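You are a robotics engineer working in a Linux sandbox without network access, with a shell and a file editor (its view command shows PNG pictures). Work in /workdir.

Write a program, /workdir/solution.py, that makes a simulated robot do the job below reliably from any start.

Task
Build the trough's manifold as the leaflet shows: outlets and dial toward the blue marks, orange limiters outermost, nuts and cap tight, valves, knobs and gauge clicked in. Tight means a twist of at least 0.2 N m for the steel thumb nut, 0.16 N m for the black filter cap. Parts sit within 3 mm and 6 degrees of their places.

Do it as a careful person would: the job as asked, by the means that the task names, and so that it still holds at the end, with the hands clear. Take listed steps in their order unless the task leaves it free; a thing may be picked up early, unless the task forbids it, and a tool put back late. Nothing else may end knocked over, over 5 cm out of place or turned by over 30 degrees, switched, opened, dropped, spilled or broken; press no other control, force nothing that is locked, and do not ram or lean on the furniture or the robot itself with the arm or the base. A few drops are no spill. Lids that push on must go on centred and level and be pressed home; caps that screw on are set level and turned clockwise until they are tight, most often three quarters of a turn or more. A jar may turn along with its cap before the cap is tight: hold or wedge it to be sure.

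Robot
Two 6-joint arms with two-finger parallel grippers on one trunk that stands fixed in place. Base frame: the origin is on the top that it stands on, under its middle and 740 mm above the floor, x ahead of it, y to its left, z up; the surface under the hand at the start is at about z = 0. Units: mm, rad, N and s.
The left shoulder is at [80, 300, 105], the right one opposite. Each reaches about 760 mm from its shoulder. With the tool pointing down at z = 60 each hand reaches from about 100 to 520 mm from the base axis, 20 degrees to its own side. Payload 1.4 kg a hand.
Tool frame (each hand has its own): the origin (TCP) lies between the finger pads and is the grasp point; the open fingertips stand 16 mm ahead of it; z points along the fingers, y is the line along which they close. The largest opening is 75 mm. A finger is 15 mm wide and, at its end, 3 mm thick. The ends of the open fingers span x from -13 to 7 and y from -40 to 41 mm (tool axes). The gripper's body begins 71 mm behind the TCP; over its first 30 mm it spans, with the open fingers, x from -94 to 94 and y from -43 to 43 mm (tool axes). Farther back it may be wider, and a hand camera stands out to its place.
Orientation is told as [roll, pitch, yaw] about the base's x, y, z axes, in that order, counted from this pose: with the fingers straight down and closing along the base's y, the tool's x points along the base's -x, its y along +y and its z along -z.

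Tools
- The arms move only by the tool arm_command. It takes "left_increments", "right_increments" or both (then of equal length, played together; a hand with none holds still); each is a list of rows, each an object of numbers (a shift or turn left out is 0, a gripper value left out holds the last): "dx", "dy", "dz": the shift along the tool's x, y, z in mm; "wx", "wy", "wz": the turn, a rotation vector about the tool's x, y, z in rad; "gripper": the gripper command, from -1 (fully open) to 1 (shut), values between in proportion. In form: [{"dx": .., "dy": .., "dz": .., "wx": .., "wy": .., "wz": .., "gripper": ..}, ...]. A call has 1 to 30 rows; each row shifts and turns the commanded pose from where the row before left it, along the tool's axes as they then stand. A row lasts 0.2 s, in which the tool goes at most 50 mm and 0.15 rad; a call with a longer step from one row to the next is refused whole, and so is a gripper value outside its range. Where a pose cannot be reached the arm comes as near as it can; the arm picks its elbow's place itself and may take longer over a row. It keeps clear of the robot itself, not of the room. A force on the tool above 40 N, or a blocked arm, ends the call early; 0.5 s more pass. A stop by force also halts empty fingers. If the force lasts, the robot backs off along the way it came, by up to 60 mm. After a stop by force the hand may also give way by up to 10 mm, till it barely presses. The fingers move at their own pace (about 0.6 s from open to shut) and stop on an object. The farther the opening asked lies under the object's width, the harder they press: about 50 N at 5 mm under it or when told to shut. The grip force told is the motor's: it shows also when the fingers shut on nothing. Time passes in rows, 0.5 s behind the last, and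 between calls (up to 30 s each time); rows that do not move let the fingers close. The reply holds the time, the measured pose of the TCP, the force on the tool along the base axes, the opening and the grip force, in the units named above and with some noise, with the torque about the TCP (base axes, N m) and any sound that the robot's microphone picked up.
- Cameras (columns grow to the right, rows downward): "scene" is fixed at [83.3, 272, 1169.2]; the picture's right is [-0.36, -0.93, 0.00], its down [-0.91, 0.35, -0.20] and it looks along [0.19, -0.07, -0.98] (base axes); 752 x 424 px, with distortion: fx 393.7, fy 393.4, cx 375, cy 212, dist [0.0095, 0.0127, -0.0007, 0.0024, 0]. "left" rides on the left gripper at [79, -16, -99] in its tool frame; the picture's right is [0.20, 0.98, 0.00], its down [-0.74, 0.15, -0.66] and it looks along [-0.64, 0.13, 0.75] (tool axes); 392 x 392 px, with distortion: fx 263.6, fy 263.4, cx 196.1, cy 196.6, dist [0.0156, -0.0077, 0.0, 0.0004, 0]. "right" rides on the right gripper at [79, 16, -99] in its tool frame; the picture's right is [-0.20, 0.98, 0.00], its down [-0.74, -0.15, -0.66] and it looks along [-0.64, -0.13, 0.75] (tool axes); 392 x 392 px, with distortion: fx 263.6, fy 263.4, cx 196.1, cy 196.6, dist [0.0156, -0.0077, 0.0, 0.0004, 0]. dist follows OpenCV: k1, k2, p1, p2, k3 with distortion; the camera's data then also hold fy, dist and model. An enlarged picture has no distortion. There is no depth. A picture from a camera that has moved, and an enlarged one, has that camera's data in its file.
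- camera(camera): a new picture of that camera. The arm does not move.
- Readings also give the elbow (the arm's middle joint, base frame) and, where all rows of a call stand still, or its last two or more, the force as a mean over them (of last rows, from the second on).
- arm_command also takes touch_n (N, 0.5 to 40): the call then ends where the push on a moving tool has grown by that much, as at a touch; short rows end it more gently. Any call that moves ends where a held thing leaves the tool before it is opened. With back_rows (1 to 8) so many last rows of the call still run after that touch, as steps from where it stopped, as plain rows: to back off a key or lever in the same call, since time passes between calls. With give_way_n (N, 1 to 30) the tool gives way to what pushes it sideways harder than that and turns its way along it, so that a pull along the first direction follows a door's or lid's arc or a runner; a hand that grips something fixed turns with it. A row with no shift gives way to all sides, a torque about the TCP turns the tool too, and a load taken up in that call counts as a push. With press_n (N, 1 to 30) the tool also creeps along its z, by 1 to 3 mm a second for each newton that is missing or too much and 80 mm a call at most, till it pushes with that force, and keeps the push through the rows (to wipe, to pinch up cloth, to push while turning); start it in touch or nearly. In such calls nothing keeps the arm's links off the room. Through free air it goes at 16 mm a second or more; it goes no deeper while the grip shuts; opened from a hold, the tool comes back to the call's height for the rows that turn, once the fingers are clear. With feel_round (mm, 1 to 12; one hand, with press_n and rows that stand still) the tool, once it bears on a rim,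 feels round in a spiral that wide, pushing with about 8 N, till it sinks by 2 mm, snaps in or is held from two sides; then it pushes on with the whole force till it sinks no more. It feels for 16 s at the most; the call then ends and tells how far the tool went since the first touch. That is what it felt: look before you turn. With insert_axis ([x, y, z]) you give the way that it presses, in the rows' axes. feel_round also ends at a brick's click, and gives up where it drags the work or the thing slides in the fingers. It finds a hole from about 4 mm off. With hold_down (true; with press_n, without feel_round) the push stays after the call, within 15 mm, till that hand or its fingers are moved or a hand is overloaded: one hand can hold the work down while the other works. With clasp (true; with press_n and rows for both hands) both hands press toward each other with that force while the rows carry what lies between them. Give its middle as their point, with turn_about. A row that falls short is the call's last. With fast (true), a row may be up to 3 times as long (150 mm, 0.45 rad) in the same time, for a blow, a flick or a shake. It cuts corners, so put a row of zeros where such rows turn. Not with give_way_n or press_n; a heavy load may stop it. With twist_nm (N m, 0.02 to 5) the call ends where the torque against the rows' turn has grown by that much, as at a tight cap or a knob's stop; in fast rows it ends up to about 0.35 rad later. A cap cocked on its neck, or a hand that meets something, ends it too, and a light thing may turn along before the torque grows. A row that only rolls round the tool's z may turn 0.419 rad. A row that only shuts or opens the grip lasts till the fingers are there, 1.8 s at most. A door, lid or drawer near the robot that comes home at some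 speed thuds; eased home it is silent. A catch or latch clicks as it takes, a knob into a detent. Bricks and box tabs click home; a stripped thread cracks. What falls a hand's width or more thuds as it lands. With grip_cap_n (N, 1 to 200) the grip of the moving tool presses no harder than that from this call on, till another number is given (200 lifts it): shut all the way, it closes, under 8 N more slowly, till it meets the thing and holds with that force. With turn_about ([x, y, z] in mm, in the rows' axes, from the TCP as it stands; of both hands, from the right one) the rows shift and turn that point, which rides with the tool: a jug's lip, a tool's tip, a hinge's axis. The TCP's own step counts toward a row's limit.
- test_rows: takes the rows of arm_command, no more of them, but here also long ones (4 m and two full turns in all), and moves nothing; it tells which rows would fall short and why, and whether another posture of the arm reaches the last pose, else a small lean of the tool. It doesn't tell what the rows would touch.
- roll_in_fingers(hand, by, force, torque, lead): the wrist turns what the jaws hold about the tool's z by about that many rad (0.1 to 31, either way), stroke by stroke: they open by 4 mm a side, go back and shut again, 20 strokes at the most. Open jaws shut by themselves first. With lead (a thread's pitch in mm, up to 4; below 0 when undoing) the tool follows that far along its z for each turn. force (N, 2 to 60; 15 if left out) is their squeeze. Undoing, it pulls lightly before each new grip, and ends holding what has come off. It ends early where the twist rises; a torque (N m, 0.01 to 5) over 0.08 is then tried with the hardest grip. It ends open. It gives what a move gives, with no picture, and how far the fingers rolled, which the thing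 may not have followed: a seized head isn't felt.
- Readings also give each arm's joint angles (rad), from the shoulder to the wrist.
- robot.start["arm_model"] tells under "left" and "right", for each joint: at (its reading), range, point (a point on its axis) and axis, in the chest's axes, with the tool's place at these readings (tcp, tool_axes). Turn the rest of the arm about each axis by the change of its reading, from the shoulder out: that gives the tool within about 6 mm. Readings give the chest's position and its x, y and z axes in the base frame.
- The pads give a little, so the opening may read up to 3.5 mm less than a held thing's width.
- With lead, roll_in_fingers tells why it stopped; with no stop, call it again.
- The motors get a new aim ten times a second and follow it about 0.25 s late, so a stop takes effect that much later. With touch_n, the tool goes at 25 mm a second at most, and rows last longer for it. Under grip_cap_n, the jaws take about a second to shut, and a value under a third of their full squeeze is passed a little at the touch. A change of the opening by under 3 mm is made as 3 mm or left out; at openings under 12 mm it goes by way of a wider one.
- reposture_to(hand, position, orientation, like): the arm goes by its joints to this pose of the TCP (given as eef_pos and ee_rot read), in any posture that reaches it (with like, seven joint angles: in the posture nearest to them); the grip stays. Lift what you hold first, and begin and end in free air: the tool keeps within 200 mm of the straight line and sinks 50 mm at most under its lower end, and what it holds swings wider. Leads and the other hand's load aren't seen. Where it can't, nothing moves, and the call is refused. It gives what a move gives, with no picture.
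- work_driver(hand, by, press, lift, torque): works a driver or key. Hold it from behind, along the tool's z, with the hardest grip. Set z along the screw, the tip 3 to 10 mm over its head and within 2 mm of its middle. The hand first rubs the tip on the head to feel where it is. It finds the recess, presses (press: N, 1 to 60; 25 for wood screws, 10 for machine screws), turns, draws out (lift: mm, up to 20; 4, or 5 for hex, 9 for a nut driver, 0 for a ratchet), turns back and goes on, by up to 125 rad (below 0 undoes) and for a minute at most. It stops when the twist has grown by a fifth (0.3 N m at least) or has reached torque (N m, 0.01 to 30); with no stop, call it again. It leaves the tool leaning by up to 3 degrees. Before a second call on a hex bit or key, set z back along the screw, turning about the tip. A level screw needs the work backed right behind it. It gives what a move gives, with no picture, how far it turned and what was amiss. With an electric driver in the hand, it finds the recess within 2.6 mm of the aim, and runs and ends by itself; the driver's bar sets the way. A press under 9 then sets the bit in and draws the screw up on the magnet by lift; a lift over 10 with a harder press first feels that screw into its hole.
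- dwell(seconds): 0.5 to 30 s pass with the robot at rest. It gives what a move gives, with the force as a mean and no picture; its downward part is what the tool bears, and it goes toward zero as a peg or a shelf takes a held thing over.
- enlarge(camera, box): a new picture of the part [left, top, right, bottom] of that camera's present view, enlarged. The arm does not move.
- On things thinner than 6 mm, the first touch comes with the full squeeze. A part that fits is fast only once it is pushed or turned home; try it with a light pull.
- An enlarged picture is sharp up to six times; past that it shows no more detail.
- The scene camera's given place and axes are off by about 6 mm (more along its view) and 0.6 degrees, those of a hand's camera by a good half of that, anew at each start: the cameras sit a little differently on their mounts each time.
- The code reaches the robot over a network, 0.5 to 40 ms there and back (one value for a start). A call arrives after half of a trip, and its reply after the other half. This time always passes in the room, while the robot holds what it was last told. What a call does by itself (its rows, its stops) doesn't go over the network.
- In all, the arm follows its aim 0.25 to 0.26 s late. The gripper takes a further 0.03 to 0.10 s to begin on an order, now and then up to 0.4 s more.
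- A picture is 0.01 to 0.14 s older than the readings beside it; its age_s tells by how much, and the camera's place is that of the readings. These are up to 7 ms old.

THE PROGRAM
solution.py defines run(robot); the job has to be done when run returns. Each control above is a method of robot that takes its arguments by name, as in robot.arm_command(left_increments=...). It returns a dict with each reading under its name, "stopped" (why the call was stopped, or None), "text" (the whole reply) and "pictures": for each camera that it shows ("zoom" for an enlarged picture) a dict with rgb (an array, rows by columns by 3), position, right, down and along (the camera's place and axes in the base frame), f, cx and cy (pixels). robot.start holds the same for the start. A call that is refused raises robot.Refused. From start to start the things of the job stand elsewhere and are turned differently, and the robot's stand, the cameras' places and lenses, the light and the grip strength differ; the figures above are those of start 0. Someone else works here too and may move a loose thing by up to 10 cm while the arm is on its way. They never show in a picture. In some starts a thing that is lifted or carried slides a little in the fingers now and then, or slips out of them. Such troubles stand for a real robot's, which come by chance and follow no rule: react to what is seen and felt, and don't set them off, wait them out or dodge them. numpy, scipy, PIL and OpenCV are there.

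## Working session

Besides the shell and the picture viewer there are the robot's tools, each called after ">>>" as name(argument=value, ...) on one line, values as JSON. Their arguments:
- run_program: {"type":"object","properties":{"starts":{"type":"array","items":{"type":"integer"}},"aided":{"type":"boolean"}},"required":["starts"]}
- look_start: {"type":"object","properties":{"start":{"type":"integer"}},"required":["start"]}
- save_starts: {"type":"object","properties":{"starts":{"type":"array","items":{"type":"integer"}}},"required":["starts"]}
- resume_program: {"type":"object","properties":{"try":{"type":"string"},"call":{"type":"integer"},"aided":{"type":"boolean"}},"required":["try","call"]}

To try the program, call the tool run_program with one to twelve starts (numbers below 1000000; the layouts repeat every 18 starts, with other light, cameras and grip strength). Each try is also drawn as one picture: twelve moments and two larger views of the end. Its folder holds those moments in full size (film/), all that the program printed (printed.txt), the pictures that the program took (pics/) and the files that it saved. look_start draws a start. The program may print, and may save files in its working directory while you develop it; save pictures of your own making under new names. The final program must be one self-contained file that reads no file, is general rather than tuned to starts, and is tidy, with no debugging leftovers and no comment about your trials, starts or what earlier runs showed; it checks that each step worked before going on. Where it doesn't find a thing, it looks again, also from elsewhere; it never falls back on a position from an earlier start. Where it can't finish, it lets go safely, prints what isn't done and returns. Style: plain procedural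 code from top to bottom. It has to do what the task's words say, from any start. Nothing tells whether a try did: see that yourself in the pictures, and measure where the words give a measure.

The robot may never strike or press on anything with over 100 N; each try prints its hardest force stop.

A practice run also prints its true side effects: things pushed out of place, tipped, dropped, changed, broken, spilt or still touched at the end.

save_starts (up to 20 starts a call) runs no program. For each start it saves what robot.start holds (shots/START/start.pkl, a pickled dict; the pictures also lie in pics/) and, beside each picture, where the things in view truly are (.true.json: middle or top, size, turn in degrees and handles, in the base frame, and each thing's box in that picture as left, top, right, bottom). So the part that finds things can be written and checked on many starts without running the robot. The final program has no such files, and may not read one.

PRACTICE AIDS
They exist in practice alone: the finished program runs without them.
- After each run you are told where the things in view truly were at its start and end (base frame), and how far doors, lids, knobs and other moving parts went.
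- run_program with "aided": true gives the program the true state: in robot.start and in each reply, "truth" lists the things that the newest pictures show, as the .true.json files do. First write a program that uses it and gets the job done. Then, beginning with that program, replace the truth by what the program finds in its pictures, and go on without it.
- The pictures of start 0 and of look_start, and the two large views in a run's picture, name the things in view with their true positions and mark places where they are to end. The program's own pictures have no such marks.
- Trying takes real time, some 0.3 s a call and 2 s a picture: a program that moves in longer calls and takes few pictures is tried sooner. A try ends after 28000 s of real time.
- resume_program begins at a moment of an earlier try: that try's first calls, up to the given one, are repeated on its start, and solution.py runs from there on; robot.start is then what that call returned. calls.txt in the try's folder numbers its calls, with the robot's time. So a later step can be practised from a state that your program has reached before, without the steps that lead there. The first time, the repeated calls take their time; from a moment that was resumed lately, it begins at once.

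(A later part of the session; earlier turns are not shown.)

```bash
cd /workdir && cat src/p3*.py src/p4*.py src/p5*.py
```

```text
# ---------------------------------------------------------------- shapes

def lathe(colour, corners, marks=(), hidden=(), place=(0, 0, 0), axes=np.eye(3), bore=0):
    """A round piece, from its corners as (height, radius).

    Each corner shows as a circle, but for those numbered in hidden; marks are further circles.
    """
    rings = [corner for i, corner in enumerate(corners) if i not in hidden] + list(marks)
    z, r = np.array(corners, float).T
    return Record(colour=colour, z=z, r=r, rings=np.array(rings, float).reshape(-1, 2), bore=bore,
                  p=np.array(place, float), R=axes)


def shape(pieces, lines=(), boxes=()):
    """Round pieces, straight edges (pairs of points) and solid boxes (pairs of corners)."""
    return Record(pieces=pieces, lines=np.array(lines, float).reshape(-1, 2, 3),
                  boxes=np.array(boxes, float).reshape(-1, 2, 3))


def joined(placed, reach=np.inf):
    """One shape from several placed ones, without the pieces that lie out of reach of its origin."""
    pieces = [Record(**dict(vars(piece), p=p + R @ piece.p, R=R @ piece.R))
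              for form, p, R in placed for piece in form.pieces]
    return shape([piece for piece in pieces if length(piece.p[:2]) < reach],
                 np.vstack([p + form.lines @ R.T for form, p, R in placed]),
                 np.vstack([p + form.boxes for form, p, _ in placed]))


def is_inside(form, points, depth=0.25):
    inside = np.zeros(points.shape[:-1], bool)
    for piece in form.pieces:
        x, y, z = np.moveaxis((points - piece.p) @ piece.R, -1, 0)
        out = x * x + y * y
        near = (out < (piece.r.max() - depth) ** 2) & (out >= piece.bore ** 2)
        radius = np.minimum(np.interp(z[near] - depth, piece.z, piece.r, 0, 0),
                            np.interp(z[near] + depth, piece.z, piece.r, 0, 0))
        inside[near] |= np.sqrt(out[near]) < radius - depth
    for low, high in form.boxes:
        inside |= ((points > low + depth) & (points < high - depth)).all(-1)
    return inside


def in_fingers(points, width, margin):
    """Whether points, given in the tool's axes, lie in a finger."""
    x, z, out = points[..., 0], points[..., 2], abs(points[..., 1]) - width / 2
    thick = np.interp(z, [-75, -52, -9, 16], [24, 22, 8, 3])
    back = np.interp(z, [-56, -42, 16], [-96, -60, -8])
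    return ((z < 16 + margin) & (z > -75) & (x < 7 + margin) & (x > back - margin)
            & (out > -margin) & (out < thick + margin))


def edges_of(form, eye, spacing):
    """Points on the edges of a shape as seen from eye, with the edges' directions."""
    points, directions = [], []
    stretches = list(form.lines)
    for piece in form.pieces:
        for z, r in piece.rings:
            count = int(np.clip(2 * np.pi * r / spacing, 12, 72))
            frames = piece.R @ rot(2, np.arange(count) * 2 * np.pi / count)
            points.append(piece.p + frames @ [r, 0, z])
            directions.append(frames[:, :, 1])
        local = (eye - piece.p) @ piece.R
        for z0, z1, r0, r1 in zip(piece.z, piece.z[1:], piece.r, piece.r[1:]):
            if z1 - z0 > 2.5 and r0 == r1 and length(local[:2]) > 1.5 * r0:
                for side in (1, -1):
                    frame = piece.R @ rot(2, heading(local) + side * np.arccos(r0 / length(local[:2])))
                    stretches.append([piece.p + frame @ [r0, 0, z0], piece.p + frame @ [r0, 0, z1]])
    for a, b in stretches:
        count = int(np.clip(length(b - a) / spacing, 2, 60))
        points.append(a + (np.arange(count)[:, None] + 0.5) / count * (b - a))
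        directions.append(np.tile(unit(b - a), (count, 1)))
    return np.vstack(points), np.vstack(directions)


# ---------------------------------------------------------------- pictures

def camera_pose(arm, q, errors=None):
    """The true pose of a hand's camera when the motors read q."""
    foot, errors = (arm, arm.errors) if errors is None else (footing(arm, errors), errors)
    p, R = tool_pose(foot, true_angles(arm, q, errors))
    return p + R @ (arm.mount_p + errors[12:15]), R @ turn(errors[15:18]) @ arm.mount_R


def picture_axes(picture):
    left, _, right = np.linalg.svd(np.array([picture["right"], picture["down"], picture["along"]]).T)
    return left @ right


def slopes_of(rgb, blur):
    smooth = cv2.GaussianBlur(np.log(rgb.astype(np.float32) + 25), (0, 0), blur)
    return [cv2.Sobel(smooth, cv2.CV_32F, 1 - k, k, ksize=3) / 8 for k in (0, 1)]


def hues_of(rgb):
    """Redness and blueness against green, and brightness, on a log scale."""
    red, green, blue = np.moveaxis(np.log(rgb.astype(np.float32) + 8), -1, 0)
    return np.stack([red - green, blue - green, green], -1)


def learn_wood(view):
    """Notes the bench top's colour in this camera; all other colours are judged against it."""
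    hues = hues_of(view.rgb[::4, ::4]).reshape(-1, 3)
    view.arm.wood_pixels.append(hues[(abs(hues[:, :2] - [0.23, -0.48]) < [0.17, 0.27]).all(1)])
    pixels = np.vstack(view.arm.wood_pixels)
    if len(pixels) > 500:
        view.arm.wood = np.median(pixels, 0)


def colours_of(arm, rgb):
    """For each colour, how well each pixel has it, from 0 to 1."""
    red, blue, light = np.moveaxis(hues_of(rgb) - np.float32(arm.wood), -1, 0)

    def ramp(value, none, full):
        return np.clip((value - none) / (full - none), 0, 1)

    sky = ramp(blue - red, 0.8, 1.05) * ramp(red, -0.25, -0.35) * ramp(blue, 0.3, 0.45)
    grey = ramp(blue, 0.12, 0.28) * ramp(red, 0.08, -0.02) * ramp(red, -0.65, -0.5) * (1 - sky)
    maps = {"blue": sky,
            "green": ramp(red, -0.35, -0.55) * ramp(blue, 0.3, 0.18),
            "orange": ramp(red, 0.22, 0.36) * ramp(blue, -0.85, -0.65) * ramp(light, -1.5, -1.2),
            "brass": ramp(blue, -0.25, -0.55) * ramp(red, 0.7, 0.5) * ramp(red, -0.4, -0.3),
            "white": grey * ramp(light, -0.6, -0.1), "black": grey * ramp(light, -0.45, -0.8), "grey": grey}
    maps.update(bright=np.maximum(maps["green"], maps["orange"]), hole=ramp(light, -1.2, -1.8))
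    return maps


def view_of(arm, picture):
    """A picture without distortion, with the true pose of its camera."""
    rgb, f = picture["rgb"], picture["f"]
    if picture.get("dist") is not None:
        ideal = np.array([[f, 0, picture["cx"]], [0, f, picture["cy"]], [0, 0, 1]])
        rgb = cv2.undistort(rgb, ideal, np.array(picture["dist"], float))
    R = picture_axes(picture) @ arm.mount_R.T
    view = Record(arm=arm, rgb=rgb, f=f, centre=np.array([picture["cx"], picture["cy"]]) - 0.5,
                  read=solve(arm.told, np.array(picture["position"]) - R @ arm.mount_p, R), width=arm.width)
    view.slope, view.small, view.range = slopes_of(rgb, 1.0), {}, 300
    place_view(view)
    return view


def place_view(view):
    view.p, view.R = camera_pose(view.arm, view.read)
    view.tool_p, view.tool_R = tool_pose(view.arm, true_angles(view.arm, view.read))


def photo(arm):
    view = view_of(arm, world.robot.camera(camera=arm.name)["pictures"][arm.name])
    learn_wood(view)
    return view


def close_up(arm, point, radius):
    """An enlarged picture of what lies within radius of a point."""
    p, R = camera_pose(arm, arm.read)
    local = (point - p) @ R
    half = float(np.clip(arm.f * radius * length(local) / local[2] ** 2, 30, 190))
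    u, v = np.clip(arm.centre + arm.f * local[:2] / local[2], half, 392 - half).tolist()
    reply = world.robot.enlarge(camera=arm.name, box=[u - half, v - half, u + half, v + half])
    view = view_of(arm, reply["pictures"]["zoom"])
    view.range = length(local)
    return view


def project(view, points):
    local = (points - view.p) @ view.R
    return view.centre + view.f * local[..., :2] / np.maximum(local[..., 2:], 1)


def in_picture(view, pixels, border=3):
    return ((pixels > border) & (pixels < np.array(view.rgb.shape[1::-1]) - 1 - border)).all(-1)


def behind_fingers(view, points, margin=1.5):
    """Whether a finger stands between the camera and these points."""
    eye, local = (view.p - view.tool_p) @ view.tool_R, (points - view.tool_p) @ view.tool_R
    reach = np.minimum(length(local - eye) - 2 * margin - 1, 200)[..., None, None]
    rays = eye + unit(local - eye)[..., None, :] * (60 + (reach - 60) * np.linspace(0, 1, 48)[:, None])
    seen = (points - view.p) @ view.R
    return in_fingers(rays, view.width, margin).any(-1) | (seen[..., 1] > 0.35 * seen[..., 2])


def sample(image, pixels):
    pixels = pixels.astype(np.float32)
    return cv2.remap(image, pixels[..., 0], pixels[..., 1], cv2.INTER_LINEAR,
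                     borderMode=cv2.BORDER_REPLICATE)


# ---------------------------------------------------------------- fitting shapes to pictures

def outline(view, form, p, R, covers=(), spacing=9):
    """The edges of a placed shape that a view should show: points, pixels and normals."""
    points, directions = edges_of(form, (view.p - p) @ R, spacing * view.range / view.f)
    points, directions = p + points @ R.T, directions @ R.T
    shown = in_picture(view, project(view, points))
    shown[shown] = ~behind_fingers(view, points[shown])
    screens = [(form, p, R, np.geomspace(0.6, 60, 26), 0.25)]
    screens += [(*cover, np.arange(1, 110, 2.0), -0.5) for cover in covers]
    for screen, screen_p, screen_R, steps, depth in screens:
        rays = points[shown, None] + unit(view.p - points[shown])[:, None] * steps[:, None]
        shown[shown] = ~is_inside(screen, (rays - screen_p) @ screen_R, depth).any(1)
    points, pixels = points[shown], project(view, points[shown])
    tangents = unit(project(view, points + 0.01 * directions[shown]) - pixels)
    return points, pixels, tangents[:, ::-1] * [1, -1]


def patches(view, form, p, R):
    """Pixels well within each round piece of a placed shape, with the piece's colour."""
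    found = []
    for piece in form.pieces:
        z = np.interp([0.1, 0.5, 0.9], [0, 1], piece.z[[0, -1]])
        rings = np.c_[0.8 * np.interp(z, piece.z, piece.r), 0 * z, z]
        points = piece.p + apply(rot(2, np.arange(8) * np.pi / 4)[:, None], rings).reshape(-1, 3) @ piece.R.T
        rays = points[:, None] + unit((view.p - p) @ R - points)[:, None] * np.arange(2, 50, 3)[:, None]
        points = points[~is_inside(shape([other for other in form.pieces if other is not piece]), rays).any(1)]
        points = p + points @ R.T
        pixels = project(view, points[~behind_fingers(view, points)])
        found.append((piece.colour, pixels[in_picture(view, pixels)]))
    return found


def edges_near(view, pixels, normals, reach):
    """Along each pixel's normal: where edges lie that run its way, and how clear they are."""
    steps = np.arange(-int(reach) - 2, int(reach) + 3)
    probes = pixels[:, None] + steps[:, None] * normals[:, None]
    gx, gy = (sample(slope, probes) for slope in view.slope)
    nx, ny = normals.T[:, :, None, None]
    across, along = length(gx * nx + gy * ny), length(gx * ny - gy * nx)
    before, here, after = across[:, :-2], across[:, 1:-1], across[:, 2:]
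    peaks = (here >= before) & (here > after) & (here > 0.015) & (here > 1.8 * along[:, 1:-1])
    places = steps[1:-1] + peaks * 0.5 * (before - after) / np.minimum(before - 2 * here + after, -1e-9)
    return places, peaks * here / (here + 0.03)


def small_maps(view, shrink):
    """A shrunk view: how strongly edges run in each of eight directions, and its colours."""
    if shrink not in view.small:
        rgb = cv2.resize(view.rgb, None, fx=1 / shrink, fy=1 / shrink, interpolation=cv2.INTER_AREA)
        gx, gy = slopes_of(rgb, 0.6)
        xx, xy, yy = (gx * gx).sum(2), (gx * gy).sum(2), (gy * gy).sum(2)
        strength = np.sqrt(xx + yy)
        ridge = np.maximum(strength - 0.8 * cv2.GaussianBlur(strength, (0, 0), 2), 0)
        ridge = ridge ** 2 / (ridge ** 2 + 0.03 ** 2)
        double_angle = np.arctan2(2 * xy, xx - yy)
        maps = colours_of(view.arm, rgb)
        for k in range(8):
            fitting = ridge * np.maximum(np.cos(double_angle - k * np.pi / 4), 0) ** 2
            fitting = cv2.GaussianBlur(fitting.astype(np.float32), (0, 0), 0.8)
            maps[k] = 1.5 * fitting - 0.7 * cv2.blur(fitting, (15, 15))
        view.small[shrink] = maps
    return view.small[shrink]


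def slide_search(view, form, p, R, within, covers=(), grain=0.6):
    """Slides a shape over the picture by up to within mm; returns the best score and its place."""
    pixel_size = min((p - view.p) @ view.R[:, 2], view.range) / view.f
    shrink = int(np.clip(round(grain / pixel_size), 1, 8))
    _, pixels, normals = outline(view, form, p, R, covers, 3 * shrink)
    if len(pixels) < 12:
        return 0.0, p
    directions = np.rint(heading(normals) * 8 / np.pi).astype(int) % 8
    groups = [(k, pixels[directions == k], 1 / (len(pixels) + 10)) for k in range(8)]
    coloured = patches(view, form, p, R)
    groups += [(colour, some, 0.4 / (sum(len(group) for _, group in coloured) + 4)) for colour, some in coloured]
    n = int(min(within / pixel_size / shrink, 90)) + 1
    maps, total = small_maps(view, shrink), np.zeros((2 * n + 1, 2 * n + 1), np.float32)
    for key, some, weight in groups:
        padded = np.pad(maps[key] * np.float32(weight), ((n, n + 1), (n, n + 1)))
        for u, v in ((some + 0.5) / shrink).astype(int):
            total += padded[v:v + 2 * n + 1, u:u + 2 * n + 1]
    v, u = np.unravel_index(total.argmax(), total.shape)
    return total[v, u], p + view.R[:, :2] @ [u - n, v - n] * shrink * pixel_size


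def refine(views, form, p, R, prior, spread, covers=(), slack=1.0):
    """Draws a shape's outline onto the edges in the views, from up to about slack mm off.

    prior is the expected pose; spread tells how far the shape may be off it in x, y, z and in its turn.
    Returns the pose, its certainty, and the share and the number of outline points that were met.
    """
    stiffness = np.diag(1 / np.square(spread))
    pixel_size = views[0].range / views[0].f
    for blur in np.geomspace(np.clip(slack / pixel_size, 2, 12), 1, 6):
        slopes, places, clearness, counts = [], [], [], []
        for view in views:
            points, pixels, normals = outline(view, form, p, R, covers, max(7, 2 * blur))
            if len(points):
                local = (points - view.p) @ view.R
                inward = -(normals * local[:, :2]).sum(1) / local[:, 2]
                pull = np.c_[normals, inward] * view.f / local[:, 2:] @ view.R.T
                slopes.append(np.c_[pull, np.cross(points - p, pull)])
                near = edges_near(view, pixels, normals, 2.5 * blur)
                places.append(near[0])
                clearness.append(near[1])
                crowded = (length(pixels[:, None] - pixels) < 6) & (abs(normals @ normals.T) > 0.8)
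                counts.append(1 / crowded.sum(1))
        if sum(map(len, slopes)) < 10:
            return Record(p=p, R=R, share=0.0, count=0, certainty=np.zeros((6, 6)))
        slopes, places, clearness = np.vstack(slopes), np.vstack(places), np.vstack(clearness)
        counts = np.concatenate(counts)
        off, step = np.r_[prior[0] - p, turn_vector(prior[1] @ R.T)], np.zeros(6)
        for _ in range(8):
            weights = clearness * np.exp(-0.5 * np.square((places - (slopes @ step)[:, None]) / blur))
            weights *= (counts / blur ** 2 / (weights.sum(1) + 0.25))[:, None]
            certainty = slopes.T * weights.sum(1) @ slopes
            step = np.linalg.solve(certainty + stiffness, slopes.T @ (weights * places).sum(1) + stiffness @ off)
        p, R = p + step[:3], turn(step[3:]) @ R
    met = counts[((abs(places - (slopes @ step)[:, None]) < 1.4) & (clearness > 0)).any(1)].sum()
    return Record(p=p, R=R, share=met / (counts.sum() + 5), count=met, certainty=certainty)


def colour_share(view, form, p, R):
    """How much of a placed shape has its colours in the view."""
    maps = small_maps(view, 2)
    values = [sample(maps[colour], (some[None] + 0.5) / 2 - 0.5)[0]
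              for colour, some in patches(view, form, p, R) if len(some)]
    return float(np.concatenate(values).mean()) if values else 0.0


def find_shape(view, form, poses, within, spread, covers=(), tries=3):
    """The best fit of a shape within so many mm of any of the given poses."""
    slid = sorted((slide_search(view, form, p, R, within, covers) + (p, R) for p, R in poses),
                  key=lambda found: -found[0])
    fits = [refine([view], form, start, R, (p, R), spread, covers, slack)
            for score, start, p, R in slid[:tries] if score > 0.7 * slid[0][0] or score == slid[0][0]
            for slack in (1.2, 0.6)]
    best = max(fits, key=lambda fit: fit.share)
    best.colour = colour_share(view, form, best.p, best.R)
    return best


# ---------------------------------------------------------------- the parts

def rectangle(x, y, z, dx, dy):
    corners = [(x - dx, y - dy, z), (x + dx, y - dy, z), (x + dx, y + dy, z), (x - dx, y + dy, z)]
    return list(zip(corners, corners[1:] + corners[:1]))


SHAPES = {
    "limiter": shape([lathe("bright", [(0, 7.85), (16.2, 7.85), (17.8, 6.6)], [(17.8, 2.9), (8.9, 7.85)])]),
    "knob": shape([lathe("blue", [(0, 17.5), (12.65, 17.5), (15, 15.55)], [(15, 7.06)])]),
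    "cap": shape([lathe("black", [(0, 18.5), (25.7, 18.5), (28, 16.55)])]),
    "filter": shape([lathe("grey", [(0, 8.2), (1.2, 9.5), (5.5, 9.5), (35, 9.5)], hidden=[0, 3]),
                     lathe("white", [(35, 9.55), (38.3, 9.55), (40, 8.05)])]),
    "valve": shape([lathe("white", [(0, 6.5), (1.5, 8), (9, 8), (9, 12), (21.5, 12), (23, 10.5)], [(4.5, 8)]),
                    lathe("brass", [(23, 6.8), (26.7, 6.8), (26.7, 3.9), (35.7, 3.9), (37, 2.6)])]),
    "nut": shape([lathe("grey", [(0, 7.5), (22, 7.5), (22, 12.5), (32, 12.5), (33, 11.5)], [(33, 3.3), (0, 4.5)])]),
    "gauge": shape([lathe("brass", [(0, 6.45), (1.3, 7.95), (9.3, 7.95), (9.3, 10.95), (14.5, 10.95), (14.5, 5.9),
                                    (22, 5.9)], hidden=[6]),
                    lathe("black", [(-10.6, 18.07), (-8.4, 20), (8.7, 20), (10.8, 18.07)],
                          place=(0, 0, 42), axes=rot(1, np.pi / 2))]),
}
SIZES = {"limiter": (18, 8), "knob": (15, 17.5), "cap": (28, 18.5), "filter": (40, 9.5),
         "valve": (37, 12), "nut": (33, 12.5), "gauge": (62, 20), "pipe": (54, 0)}
WEIGHTS = {"limiter": 0, "knob": 0.1, "cap": 0.1, "filter": 0.1, "valve": 0.2, "nut": 0.6, "gauge": 0.6, "pipe": 6}
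# How each kind can rest, the usual way first: its tilt in degrees and the height of its middle.
RESTING = {"limiter": [(0, 9), (90, 8), (180, 9)], "knob": [(0, 7.5), (90, 17.5), (180, 7.5)],
           "cap": [(0, 14), (90, 18.5), (180, 14)], "filter": [(0, 20), (90, 9.5), (180, 20)],
           "valve": [(90, 12), (76, 14), (62, 15), (108, 13), (0, 18.5)],
           "nut": [(77, 11), (90, 12.5), (0, 16.5), (180, 16.5)], "gauge": [(90, 11), (106, 17)],
           "pipe": [(0, 27)]}
ON_RIM = rot(2, -np.pi / 2)
FILTER_Y, GAUGE_Y, OUTLET_Y, LUG_Y = 118, 66.6, [16.5, -29.5, -75.5, -121.5], [175, -175]
RIM, BOARD_TOP, HOLDER_TOP = 54, 12, 16
# The two holder blocks beside the board: x, y and half their length.
HOLDERS = [(110, 303, 27.3), (80, -345, 100)]
# The things of the next workplace, to the right: stretches with their radius and height.
NEIGHBOURS = [((5, -540), (155, -540), 14, 103), ((5, -540), (5, -710), 14, 103), ((155, -540), (155, -710), 14, 103),
              ((80, -620), (80, -1200), 90, 103), ((38, -575), (50, -632), 32, 114), ((-85, -670), (-85, -1200), 45, 45)]


def pipe_shape():
    pieces = [lathe("brass", [(26, 14.2), (53, 14.1)], [(53, 12.35), (51.4, 11)], [0], (0, FILTER_Y, 0), bore=12.3)]
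    pieces += [lathe("brass", [(26, 12.3), (RIM, 12.3)], [(RIM, 9.9), (52.4, 8.5)], [0], (0, y, 0), bore=9.9)
               for y in [GAUGE_Y] + OUTLET_Y]
    pieces += [lathe("brass", [(0, 10.8), (4.3, 10.8)], [(4.3, 3.9)], [0], (0, y, 0)) for y in LUG_Y]
    for colour, corners in (("brass", [(13, 8.9), (30.2, 8.9)]), ("blue", [(30.2, 7.9), (34.9, 7.9)])):
        pieces += [lathe(colour, corners, [], [0], (0, y, 13), rot(1, -np.pi / 2)) for y in OUTLET_Y]
    straps = [((x, side * 143, 4.3), (x, side * 168, 4.3)) for x in (8.9, -8.9) for side in (1, -1)]
    return shape(pieces, straps, [[(-13, -141, 0), (13, 141, 26)], [(-8, -170, 0), (8, 170, 5.5)]])


def board_shape():
    studs = [lathe("grey", [(0, 3), (22.3, 3), (23.8, 2.05)], [], [1], (0, y, 0)) for y in LUG_Y]
    marks = [line for y in OUTLET_Y for line in rectangle(-48.4, y - 0.4, 0.2, 8.2, 12.2)]
    return shape(studs, rectangle(-8.2, 0, -0.5, 52.1, 199.8) + marks)


SHAPES.update(pipe=pipe_shape(), board=board_shape())


# ---------------------------------------------------------------- what is known of the bench

def make_arm(start, name):
    side = 1 if name == "left" else -1
    picture = start["pictures"][name]
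    p = np.array(start[name + "_eef_pos"])
    R = Rotation.from_euler("xyz", start[name + "_ee_rot"]).as_matrix() @ DOWN
    told = Record(side=side, base=np.array([60.0, 300 * side, 0]), tilt=np.eye(3))
    arm = Record(name=name, side=side, told=told, first=solve(told, p, R), parked=PARKED * [side, 1, 1, 1, 1, 1],
                 mount_p=np.array([79, -16.4 * side, -99.25]), mount_R=R.T @ picture_axes(picture),
                 f=picture["f"], centre=np.array([picture["cx"], picture["cy"]]),
                 aim=solve(told, p, R), came_from=solve(told, p, R), held=None, refused=[], looks=[],
                 wood=np.array([0.2, -0.38, 4.8]), wood_pixels=[])
    set_errors(arm, ERROR_MEAN)
    return arm


def set_up(robot):
    world.__dict__.clear()
    world.robot, world.random, world.heard, world.unrest = robot, np.random.default_rng(1), "", 0
    world.bench, world.board, world.pipe = None, None, None
    world.parts, world.sightings, world.photos = [], [], []
    world.arms = left, right = make_arm(robot.start, "left"), make_arm(robot.start, "right")
    left.other, right.other = right, left
    take_readings(robot.start)


def on_board(x, y, z=0.0):
    """A point given from the middle between the two studs, on the board's top."""
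    return world.board.p + world.board.R @ [x, y, z]


def foot_blocks(arm):
    return blocks_at(Record(p=arm.told.base, R=np.eye(3)), flat_box(0, 0, 35, 103, 62))


def obstacles(skip=()):
    """Blocks for the robot's own feet, the fixed things on the bench and the parts."""
    blocks = [block((0, 0), (0, 0), 56, 100), block((0, 0), (-10, 0), 44, 900)]
    for arm in world.arms:
        blocks += foot_blocks(arm) + [block(arm.told.base, arm.told.base, 46, 150)]
    if world.bench is not None:
        blocks += slabs() + [block(on_board(0, y), on_board(0, y), 3, BOARD_TOP + 24) for y in LUG_Y]
        blocks += blocks_at(world.bench, NEIGHBOURS)
    for part in world.parts:
        if part.p is not None and not any(part is other for other in skip):
            blocks += part_blocks(part)
    return blocks


def blocks_at(pose, stretches):
    """Blocks from stretches (a, b, radius, top) that are given in the axes of a pose."""
    return [block(pose.p + pose.R[:, :2] @ a, pose.p + pose.R[:, :2] @ b, radius, pose.p[2] + top)
            for a, b, radius, top in stretches]


def flat_box(x, y, half_x, half_y, top):
    """Stretches that fill a box and its corners."""
    return [((x + side, y - half_y + radius), (x + side, y + half_y - radius), radius, top)
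            for side, radius in ((0, half_x), (0.7 * half_x, 0.3 * half_x), (-0.7 * half_x, 0.3 * half_x))]


def slabs():
    """Blocks for the board and the holders."""
    holders = [stretch for x, y, half in HOLDERS for stretch in flat_box(x, y, 25, half, HOLDER_TOP)]
    return blocks_at(world.board, flat_box(-8, 0, 52.5, 200, 0)) + blocks_at(world.bench, holders)


def ground_under(point):
    return max([b[5] for b in slabs() if block_gaps(point * [1, 1, 0], [b]) < 0], default=0)


def part_blocks(part):
    if part.kind == "pipe":
        stretches = [((0, y), (0, y), 12.5, RIM) for y in [GAUGE_Y] + OUTLET_Y]
        stretches += [((0, FILTER_Y), (0, FILTER_Y), 15, RIM), ((0, FILTER_Y), (20, FILTER_Y), 12, 24),
                      ((0, -132), (0, 132), 14, 26), ((0, -175), (0, 175), 11, 4), ((-20, -118), (-20, 13), 16, 22)]
        return blocks_at(part, stretches)
    tall, radius = SIZES[part.kind]
    axis = part.R[:, 2]
    inset = min(radius * (1 - abs(axis[2])) * 0.8, tall / 2)
    a, b = part.p + axis * inset, part.p + axis * (tall - inset)
    return [block(a, b, radius, max(a[2], b[2]) + min(radius, 12.5) * length(axis[:2]))]


def part_balls(kind):
    """Balls round a part, in its own axes."""
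    if kind == "pipe":
        return np.array([[0, y, z, 20] for y in range(-170, 171, 34) for z in (16, 38) if z < 20 or abs(y) < 140]
                        + [[-24, y, 13, 13] for y in OUTLET_Y], float)
    tall, radius = SIZES[kind]
    return np.array([[0, 0, z, radius] for z in (min(radius, tall / 2), max(tall - radius, tall / 2))], float)


def load_balls(arm):
    """Balls round what a hand holds, in the tool's axes."""
    if arm.held is not None:
        balls = part_balls(arm.held.part.kind)
        return np.c_[arm.held.p + balls[:, :3] @ arm.held.R.T, balls[:, 3]]
```

```bash
cd /workdir && cat src/p6*.py
```

```text
# ---------------------------------------------------------------- surveying the bench

CELL = 2.5
GRID = np.stack(np.meshgrid(np.arange(-80, 740, CELL), np.arange(-780, 960, CELL), [0], indexing="ij"), -1)[:, :, 0]
KINDS_BY_COLOUR = {"blue": ["knob"], "green": ["limiter"], "orange": ["limiter"],
                   "grey": ["valve", "nut", "filter"], "black": ["cap", "gauge"]}


def free_pixels(view):
    """A picture that is 1 where no finger is in the way."""
    u, v = np.meshgrid(np.arange(4, 392, 8), np.arange(4, 392, 8))
    rays = np.dstack([(np.dstack([u, v]) - view.centre) / view.f, np.ones(u.shape)])
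    free = ~behind_fingers(view, view.p + 300 * rays @ view.R.T, 4)
    return cv2.resize(free.astype(np.float32), (392, 392))


def colours_at(view, points):
    """A view's colours at a grid of points, and where the view shows these well."""
    pixels, rays = project(view, points), points - view.p
    shown = in_picture(view, pixels) & (rays @ view.R[:, 2] > 50) & (-unit(rays)[..., 2] > 0.5)
    shown &= sample(free_pixels(view), pixels) > 0.9
    maps = colours_of(view.arm, sample(cv2.GaussianBlur(view.rgb, (0, 0), 0.7), pixels))
    return {colour: share * shown for colour, share in maps.items()}, shown.astype(np.float32)


def colour_votes(colours, points):
    """From 1 where all photos show one of these colours at a point to -1 where none does."""
    coloured, seen = 0, 0
    for view in world.photos:
        place_view(view)
        maps, shown = colours_at(view, points)
        coloured, seen = coloured + sum(maps[colour] for colour in colours), seen + shown
    return np.float32((2 * coloured - seen) / (seen + 0.2))


def stencil(test, size):
    """A mask on the grid's cells, size mm to each side, from a test of x and y."""
    x, y = np.meshgrid(*[np.arange(-size, size + 1, CELL)] * 2, indexing="ij")
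    return test(x, y).astype(np.float32)


def find_bar(colours, height, half_size, yaws):
    """The place and yaw at which a bar of these colours best fits the photos so far, and how well."""
    signed = colour_votes(colours, GRID + height * Z)
    best = []
    for yaw in np.radians(yaws):
        def outlined(margin):
            return stencil(lambda x, y: (abs(x * np.cos(yaw) + y * np.sin(yaw)) < half_size[0] + margin)
                           & (abs(y * np.cos(yaw) - x * np.sin(yaw)) < half_size[1] + margin), 260)
        inner, band = outlined(0), outlined(35) - outlined(0)
        score = cv2.filter2D(signed, -1, inner / inner.sum() - band / band.sum(), borderType=cv2.BORDER_CONSTANT)
        best.append((score.max(), GRID.reshape(-1, 3)[score.argmax()], rot(2, yaw)))
    return max(best, key=lambda found: found[0])


def find_board():
    """The long grey board with bare wood round it."""
    colours = ["grey", "blue"] + ["brass"] * (world.pipe is not None and world.pipe.placed)
    score, middle, R = find_bar(colours, BOARD_TOP, (52.5, 200), np.arange(-30, 31, 1.5))
    if score < 0.7:
        raise Trouble("the board was not found")
    world.board = Record(p=middle + R @ [8.2, 0, BOARD_TOP], R=R, in_doubt=False)


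def find_bench():
    """Takes the workplace's axes from the board, and finds where the leaflet stands behind it."""
    world.bench = Record(p=world.board.p * [1, 1, 0], R=world.board.R)
    z, y = np.meshgrid(np.arange(8, 50, 3), np.arange(-400, 401, 2), indexing="ij")
    points = np.dstack([LEAFLET_FOOT + LEAFLET_LEAN * z, y, z]) @ world.bench.R.T + world.bench.p
    votes = np.convolve(colour_votes(["grey", "blue"], points).mean(0), np.ones(LEAFLET_HALF + 1), "same")
    world.leaflet_y = y[0, votes.argmax()]


def first_look():
    """Looks about from a safe height."""
    for arm in world.arms:
        glide(arm, line_to(arm, arm.p + 25 * Z, turn(-0.1 * Y) @ arm.R), opening=0)
        for yaw in (-0.9, 0, 0.9):
            R = rot(2, yaw * arm.side) @ rot(1, -0.2) @ DOWN
            travel(arm, solve(arm, arm.base + [215, 0, 325] + R @ TOOL, R))
            world.photos.append(photo(arm))
        park(arm)
    find_board()
    find_bench()


def on_bench(points):
    """Whether a loose part could lie at these points."""
    x, y, _ = np.moveaxis((points - world.bench.p) @ world.bench.R, -1, 0)
    behind_leaflet = (x > LEAFLET_FOOT + 10) & (abs(y - world.leaflet_y) < LEAFLET_HALF - 15)
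    at_the_dryer = (y < -535) & (x > -25)
    return (points[..., 0] > -45) & (x < 395) & (y > -610) & (y < 560) & ~behind_leaflet & ~at_the_dryer


def viewpoints(arm, count):
    """Random free postures that hold the camera over the bench, looking down."""
    q = world.random.uniform([-2.2, -1.0, BENT, 0.2, -0.9, -2.0], [2.2, 1.3, 2.6, 1.45, 0.9, 2.0], (count, 6))
    p, R = tool_pose(arm, q)
    eye, look = p + R @ arm.mount_p, R @ arm.mount_R[:, 2]
    q = q[(eye[:, 2] > 170) & (eye[:, 2] < 380) & (look[:, 2] < -0.72) & (joint_margin(arm, q) > 0.03)]
    return q[clearance(arm, q, 0) > 30]


def would_show(arm, q, points):
    """For each posture and each point, whether the camera would see it well."""
    p, R = tool_pose(arm, q)
    eye = p + R @ arm.mount_p
    rays = points - eye[:, None]
    x, y, z = np.moveaxis(rays @ (R @ arm.mount_R), -1, 0)
    shown = (np.maximum(abs(x), abs(y)) < 0.62 * z) & (abs(x) > 0.7 * (y + 0.3 * z)) & (y < 0.28 * z)
    shown &= (length(rays) < 460) & (-unit(rays)[..., 2] > 0.62)
    tall = [b for b in obstacles() if b[5] > 60]
    middles, radii = arm_balls(arm, q, 0)
    for share in (0.15, 0.4, 0.7):
        i, j = np.nonzero(shown)
        between = points[j] - share * rays[i, j]
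        shown[i, j] = (block_gaps(between, tall) > 0) & (length(between[:, None] - middles[i, -5:]) > 50).all(1)
    return shown


def resting_poses(kind, middle, tilt, height):
    """The poses in which a part may rest at a tilt with its middle at a height over a point."""
    yaws = np.arange(0, 360, 15 if 0 < tilt < 180 or kind == "pipe" else 360)
    turns = rot(2, np.radians(yaws)) @ rot(1, np.radians(tilt))
    if kind == "gauge" and tilt != 90:
        turns = turns @ ON_RIM
    return [(np.r_[middle[:2], height] - R[:, 2] * SIZES[kind][0] / 2, R) for R in turns]


def spots(view):
    """Where the view shows a small patch of a part's colour: (strength, colour, place), strongest first.

    A black patch must be in sight all round, since only its stem tells the gauge from the cap.
    """
    maps, shown = colours_at(view, GRID + 13 * Z)
    allowed = on_bench(GRID) & (shown > 0)
    for arm in world.arms:
        allowed &= (abs(GRID - arm.told.base)[..., :2] > [30, 90]).any(-1)
    found = []
    for colour in KINDS_BY_COLOUR:
        inner, outer = {"blue": (14, 27), "grey": (9, 26), "black": (16, 32)}.get(colour, (7, 18))
        disc = stencil(lambda x, y: np.hypot(x, y) <= inner, 40)
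        sides = []
        for way in np.arange(6) * np.pi / 3:
            arc = stencil(lambda x, y: (abs(np.hypot(x, y) - outer) <= 5) & (abs(wrap(np.arctan2(y, x) - way)) < 0.6), 40)
            sides.append(cv2.filter2D(maps[colour], -1, arc / arc.sum()))
        score = cv2.filter2D(maps[colour], -1, disc / disc.sum()) - np.sort(sides, 0)[-3:].mean(0)
        peaks = (score == cv2.dilate(score, np.ones((15, 15)))) & (score > 0.42) & allowed
        if colour == "black":
            peaks &= cv2.erode(shown, stencil(lambda x, y: np.hypot(x, y) <= 29, 30).astype(np.uint8)) > 0
        found += [(score[i, j], colour, GRID[i, j] + 13 * Z) for i, j in np.argwhere(peaks)]
    return sorted(found, key=lambda spot: -spot[0])


def middle_of(kind, p, R):
    return p + R[:, 2] * SIZES[kind][0] / 2


def with_stem(view, fit, spread):
    """A gauge's fit, turned about its round head to where the brass stem shows."""
    head, turns = fit.p + 42 * fit.R[:, 2], fit.R @ rot(0, np.arange(36) * np.pi / 18)
    pixels = project(view, head - np.arange(24, 41, 4)[:, None, None] * turns[:, :, 2])
    brass = (sample(colours_of(view.arm, view.rgb)["brass"], pixels) * in_picture(view, pixels)).mean(0)
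    brass = (2 * brass + np.roll(brass, 1) + np.roll(brass, -1)) / 4
    R = turns[brass.argmax()]
    fit = find_shape(view, SHAPES["gauge"], [(head - 42 * R[:, 2], R)], 2, spread)
    fit.colour = min(fit.colour, brass.max())
    return fit


def net_count(fit):
    """How many more of a fit's outline points were met than missed."""
    return fit.count * (2 - 1 / (fit.share + 1e-6))


def identify(view, kinds, place, doubt, any_way):
    """The best fit of a part of these kinds that rests near a place: in a usual way or, having fallen, in any."""
    fits, ground = [], ground_under(place) if any_way else 0
    spread = [15, 15, 2 + doubt, 0.03 + doubt / 200, 0.03 + doubt / 200, 0.3]
    for kind in kinds:
        ways = [find_shape(view, SHAPES[kind], resting_poses(kind, place, tilt, ground + height), 12 + doubt, spread)
                for tilt, height in RESTING[kind][:None if any_way else 3 if kind == "valve" else 1]]
        ways = [with_stem(view, fit, spread) for fit in ways] if kind == "gauge" else ways
        fits.append(max(ways, key=lambda fit: net_count(fit) + 6 * (fit is ways[0])))
        fits[-1].kind = kind
    return max(fits, key=lambda fit: net_count(fit) * (0.5 + fit.colour))


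# ---------------------------------------------------------------- learning the arms' errors

def is_clear(fit):
    return fit.share > 0.55 and fit.colour > 0.3 and fit.count > 45


def tilt_of(R):
    return np.degrees(np.arccos(R[2, 2].clip(-1, 1)))


def note_sighting(view, fit, colour, any_way):
    """Keeps a part that was seen at rest."""
    tilt, height = min(RESTING[fit.kind], key=lambda rest: abs(rest[0] - tilt_of(fit.R)))
    height += ground_under(middle_of(fit.kind, fit.p, fit.R)) if any_way else 0
    world.sightings.append(Record(
        arm=view.arm, read=view.read, kind=fit.kind, colour=colour, height=height, tilt=tilt,
        landmark=tilt == RESTING[fit.kind][0][0] and abs(tilt - tilt_of(fit.R)) < 10,
        seen=(middle_of(fit.kind, fit.p, fit.R) - view.p) @ view.R, R=view.R.T @ fit.R,
        weight=fit.share * (0.5 + fit.colour) * fit.count ** 0.5))


def sighted_pose(sighting):
    """Where a sighting puts its part, by what is now known of the arm."""
    eye, axes = camera_pose(sighting.arm, sighting.read)
    ray, R = axes @ sighting.seen, axes @ sighting.R
    return eye + ray * (sighting.height - eye[2]) / ray[2] - R[:, 2] * SIZES[sighting.kind][0] / 2, R


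def calibrate(within):
    """Fits both arms' errors so that all sightings of a part, up to within mm apart, agree."""
    sightings = [s for arm in world.arms for s in world.sightings if s.arm is arm and s.landmark]
    if not sightings:
        return
    reads = [np.reshape([s.read for s in sightings if s.arm is arm], (-1, 6)) for arm in world.arms]
    seen, seen_axes, height, tilt, kind = (np.array([getattr(s, key) for s in sightings])
                                           for key in ("seen", "R", "height", "tilt", "kind"))
    far = length(seen)

    def placed(x):
        errors = ERROR_MEAN + ERROR_SPREAD * x.reshape(2, -1)
        poses = [camera_pose(arm, q, e) for arm, q, e in zip(world.arms, reads, errors)]
        p, R = (np.concatenate(both) for both in zip(*poses))
        rays = apply(R, seen)
        scale = (height - p[:, 2]) / rays[:, 2]
        return (p + rays * scale[:, None])[:, :2], scale, apply(R, seen_axes[..., 2])

    def misses(x):
        ground, scale, axes = placed(x)
        lean = np.where(tilt[:, None] == 0, axes[:, :2], (axes[:, 2:] - np.cos(np.radians(tilt))[:, None]) * [1, 0])
        apart = (ground - same @ ground) / (0.2 + far[:, None] / 600)
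        return np.r_[apart.ravel(), (scale - 1) / 0.005, lean.ravel() / 0.02]

    def costs(x):
        miss = misses(x)
        return np.r_[np.sign(miss) * np.sqrt(4 * np.log1p(miss ** 2 / 4)), x]

    x = np.ravel([(arm.errors - ERROR_MEAN) / ERROR_SPREAD for arm in world.arms])
    for rough, reach in ((True, within), (False, within), (False, min(within, 8))):
        ground = placed(x)[0]
        same = (length(ground[:, None] - ground) < reach) & (kind[:, None] == kind)
        same = same / far ** 2 / (same / far ** 2).sum(1, keepdims=True)
        x = least_squares((lambda x: np.r_[misses(x) / 5, x]) if rough else costs, x,
                          loss="soft_l1" if rough else "linear", ftol=1e-4, max_nfev=15).x
    for arm, own in zip(world.arms, x.reshape(2, -1)):
        set_errors(arm, ERROR_MEAN + ERROR_SPREAD * own)
        locate(arm)


# ---------------------------------------------------------------- finding all parts

NEEDED = {("nut", "grey"): 2, ("filter", "grey"): 1, ("cap", "black"): 1, ("limiter", "orange"): 2,
          ("limiter", "green"): 2, ("valve", "grey"): 4, ("knob", "blue"): 4, ("gauge", "black"): 1}


def is_known(point):
    """Whether the pipe or another part is known to lie at a point."""
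    return any(block_gaps(point, part_blocks(part)) < 3 if part.kind == "pipe"
               else length((middle_of(part.kind, part.p, part.R) - point)[:2]) < 12
               for part in world.parts if part.p is not None)


def look_about(arm, sought=None):
    """Takes a photo, and a close-up of each spot in it that may be a part, or the sought part."""
    view = photo(arm)
    world.photos.append(view)
    practised = sought or sum(s.arm is arm and s.landmark for s in world.sightings) >= 10
    places = [(colour, place) for _, colour, place in spots(view)
              if not sought or colour == sought.colour and not is_known(place)]
    for colour, place in places[:10]:
        close = close_up(arm, place, 50 if colour == "black" else 38)
        fit = identify(close, KINDS_BY_COLOUR[colour], place, 5 if practised else 20, bool(sought))
        if is_clear(fit):
            note_sighting(close, fit, colour, bool(sought))


def bench_cells(middle, radius):
    cells = GRID[4::10, 4::10].reshape(-1, 3)
    return cells[on_bench(cells) & (length(cells - middle) < radius)] + 10 * Z


def forget_looks():
    for arm in world.arms:
        arm.looks = []


def sweep(arm, cells, count, sought=None):
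    """Looks at these points of the bench from up to count postures, above all at those not yet seen."""
    q, chosen = viewpoints(arm, 12000), []
    shows, wanted = would_show(arm, q, cells), 0.2 ** would_show(arm, np.reshape(arm.looks, (-1, 6)), cells).sum(0)
    for _ in range(min(count, len(q))):
        best = (shows @ wanted).argmax()
        if shows[best].any():
            chosen.append(q[best])
            wanted[shows[best]] *= 0.2
            shows[best] = False
    while chosen:
        goal = chosen.pop(int(np.argmin([abs(posture - arm.q).max() for posture in chosen])))
        try:
            travel(arm, goal, opening=0)
        except Trouble:
            continue
        rest(0.5)
        arm.looks.append(goal)
        look_about(arm, sought)
        if not sought:
            calibrate(22)


def loose_parts(kind, colour):
    return [part for part in world.parts if (part.kind, part.colour) == (kind, colour) and not part.placed]


def gather_parts():
    """Joins the sightings into parts, the best attested first."""
    poses = [sighted_pose(s) for s in world.sightings]
    middles = np.reshape([middle_of(s.kind, *pose) for s, pose in zip(world.sightings, poses)], (-1, 3))
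    labels = [(s.kind, s.colour) for s in world.sightings]
    weights = np.array([s.weight for s in world.sightings])
    apart = length(middles[:, None] - middles)
    support = ((apart < 8) & np.array([[a == b for a in labels] for b in labels])) @ weights
    world.parts, taken = [], []
    for i in np.lexsort((-weights, -support.round(3))):
        if (apart[i, taken] > 17).all():
            taken.append(i)
            if len(loose_parts(*labels[i])) < NEEDED[labels[i]]:
                world.parts.append(Record(kind=labels[i][0], colour=labels[i][1], placed=False))
                note_rest(world.parts[-1], *poses[i])
                trace("part", *labels[i], world.parts[-1].p, round(tilt_of(poses[i][1])), round(support[i]))


def survey():
    """Finds the board and the parts, and learns the arms' errors on the way."""
    first_look()
    forget_looks()
    for count in (10, 6, 6):
        for arm in world.arms:
            sweep(arm, bench_cells(arm.base, 2000), count)
            find_board()
            find_bench()
        gather_parts()
        if len(world.parts) == sum(NEEDED.values()):
            break
    for (kind, colour), count in [*NEEDED.items(), (("pipe", "brass"), 1)]:
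        while len(loose_parts(kind, colour)) < count:
            trace("missing", kind, colour)
            world.parts.append(Record(kind=kind, colour=colour, p=None, last=world.bench.p, placed=False))
    world.pipe = world.parts[-1]
    measure_board()
    find_bench()
    find_pipe()


def photos_of(form, p, R, count):
    """The photos that show most of a placed shape."""
    for view in world.photos:
        place_view(view)
        view.range = length(p - view.p)
    return sorted(world.photos, key=lambda view: -len(outline(view, form, p, R)[0]) / view.range)[:count]


def fit_in_photos(views, form, p, R):
    """A flat-lying shape's pose that suits all these photos, and the share of its outline that they show."""
    spread = [6, 6, 2, 0.005, 0.005, 0.03]
    fits = [find_shape(view, form, [(p, R)], 9, spread) for view in views]
    weights = np.array([fit.count * fit.share ** 2 + 1e-6 for fit in fits])
    middle = np.average([fit.p for fit in fits], 0, weights)
    yaw = heading(np.average([fit.R[:, 0] for fit in fits], 0, weights))
    share = sum(fit.count for fit in fits) / sum(fit.count / (fit.share + 1e-6) + 5 for fit in fits)
    return Record(p=np.r_[middle[:2], p[2]], R=rot(2, yaw), share=share)


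def find_pipe():
    """Finds the long brass bar, then which way round it lies and which socket is which."""
    score, p, R = find_bar(["brass"], 30, (15, 165), np.arange(-90, 90, 2))
    if score < 0.5:
        raise Trouble("the pipe was not found")
    form, fits = SHAPES["pipe"], []
    views = photos_of(form, p, R, 5)
    for way in (0, np.pi):
        poses = [(p, R @ rot(2, way + yaw)) for yaw in np.arange(-0.08, 0.09, 0.02)]
        first = max((find_shape(view, form, poses, 30, [20, 20, 2, 0.005, 0.005, 0.05]) for view in views[:2]),
                    key=lambda fit: fit.share)
        fits += [fit_in_photos(views, form, (first.p + shift * first.R[:, 1]) * [1, 1, 0], first.R)
                 for shift in (-46, 0, 46)]
    best = max(fits, key=lambda fit: fit.share)
    trace("pipe", [round(float(fit.share), 2) for fit in fits], best.p)
    note_rest(world.pipe, best.p, best.R)


def measure_board():
    board, form = world.board, SHAPES["board"]
    fit = fit_in_photos(photos_of(form, board.p, board.R, 6), form, board.p, board.R)
    trace("board", fit.p, fit.R[:, 0] * 1000, fit.share)
    board.p, board.R = fit.p, fit.R


def look_at(point, distance, from_way):
    """Brings a hand's camera to where it has a free look at a point. Returns that arm."""
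    count, options = 1500, []
    for arm in world.arms:
        uniform = world.random.uniform
        R = rot(2, uniform(-np.pi, np.pi, count)) @ rot(1, uniform(-0.8, 0.4, count))
        R = R @ rot(0, uniform(-0.6, 0.6, count)) @ DOWN
        rays = unit(apply(R @ arm.mount_R, uniform([-0.3, -0.5, 1], [0.3, -0.25, 1], (count, 3))))
        far = distance * np.exp(abs(world.random.normal(0, 0.35, count)))
        q, gap = room_for(arm, point - rays * far[:, None] - R @ arm.mount_p, R, arm.width, load_balls(arm))
        costs = far / distance + 0.15 * abs(q - arm.q).max(1) + 0.5 * is_parked(arm)
        costs += length(rays + from_way)
        free = np.flatnonzero((gap > 20) & (joint_margin(arm, q) > 0.04) & (q[:, 2] > BENT) & (rays[:, 2] < -0.55))
        free = free[would_show(arm, q[free], point[None])[:, 0]]
        options += [(costs[i], arm, q[i]) for i in free]
    for _, arm, q in sorted(options, key=lambda option: option[0])[:8]:
        try:
            travel(arm, q)
        except Trouble:
            continue
        rest(0.5)
        return arm
    raise Trouble("no camera can get a look at a place")
```

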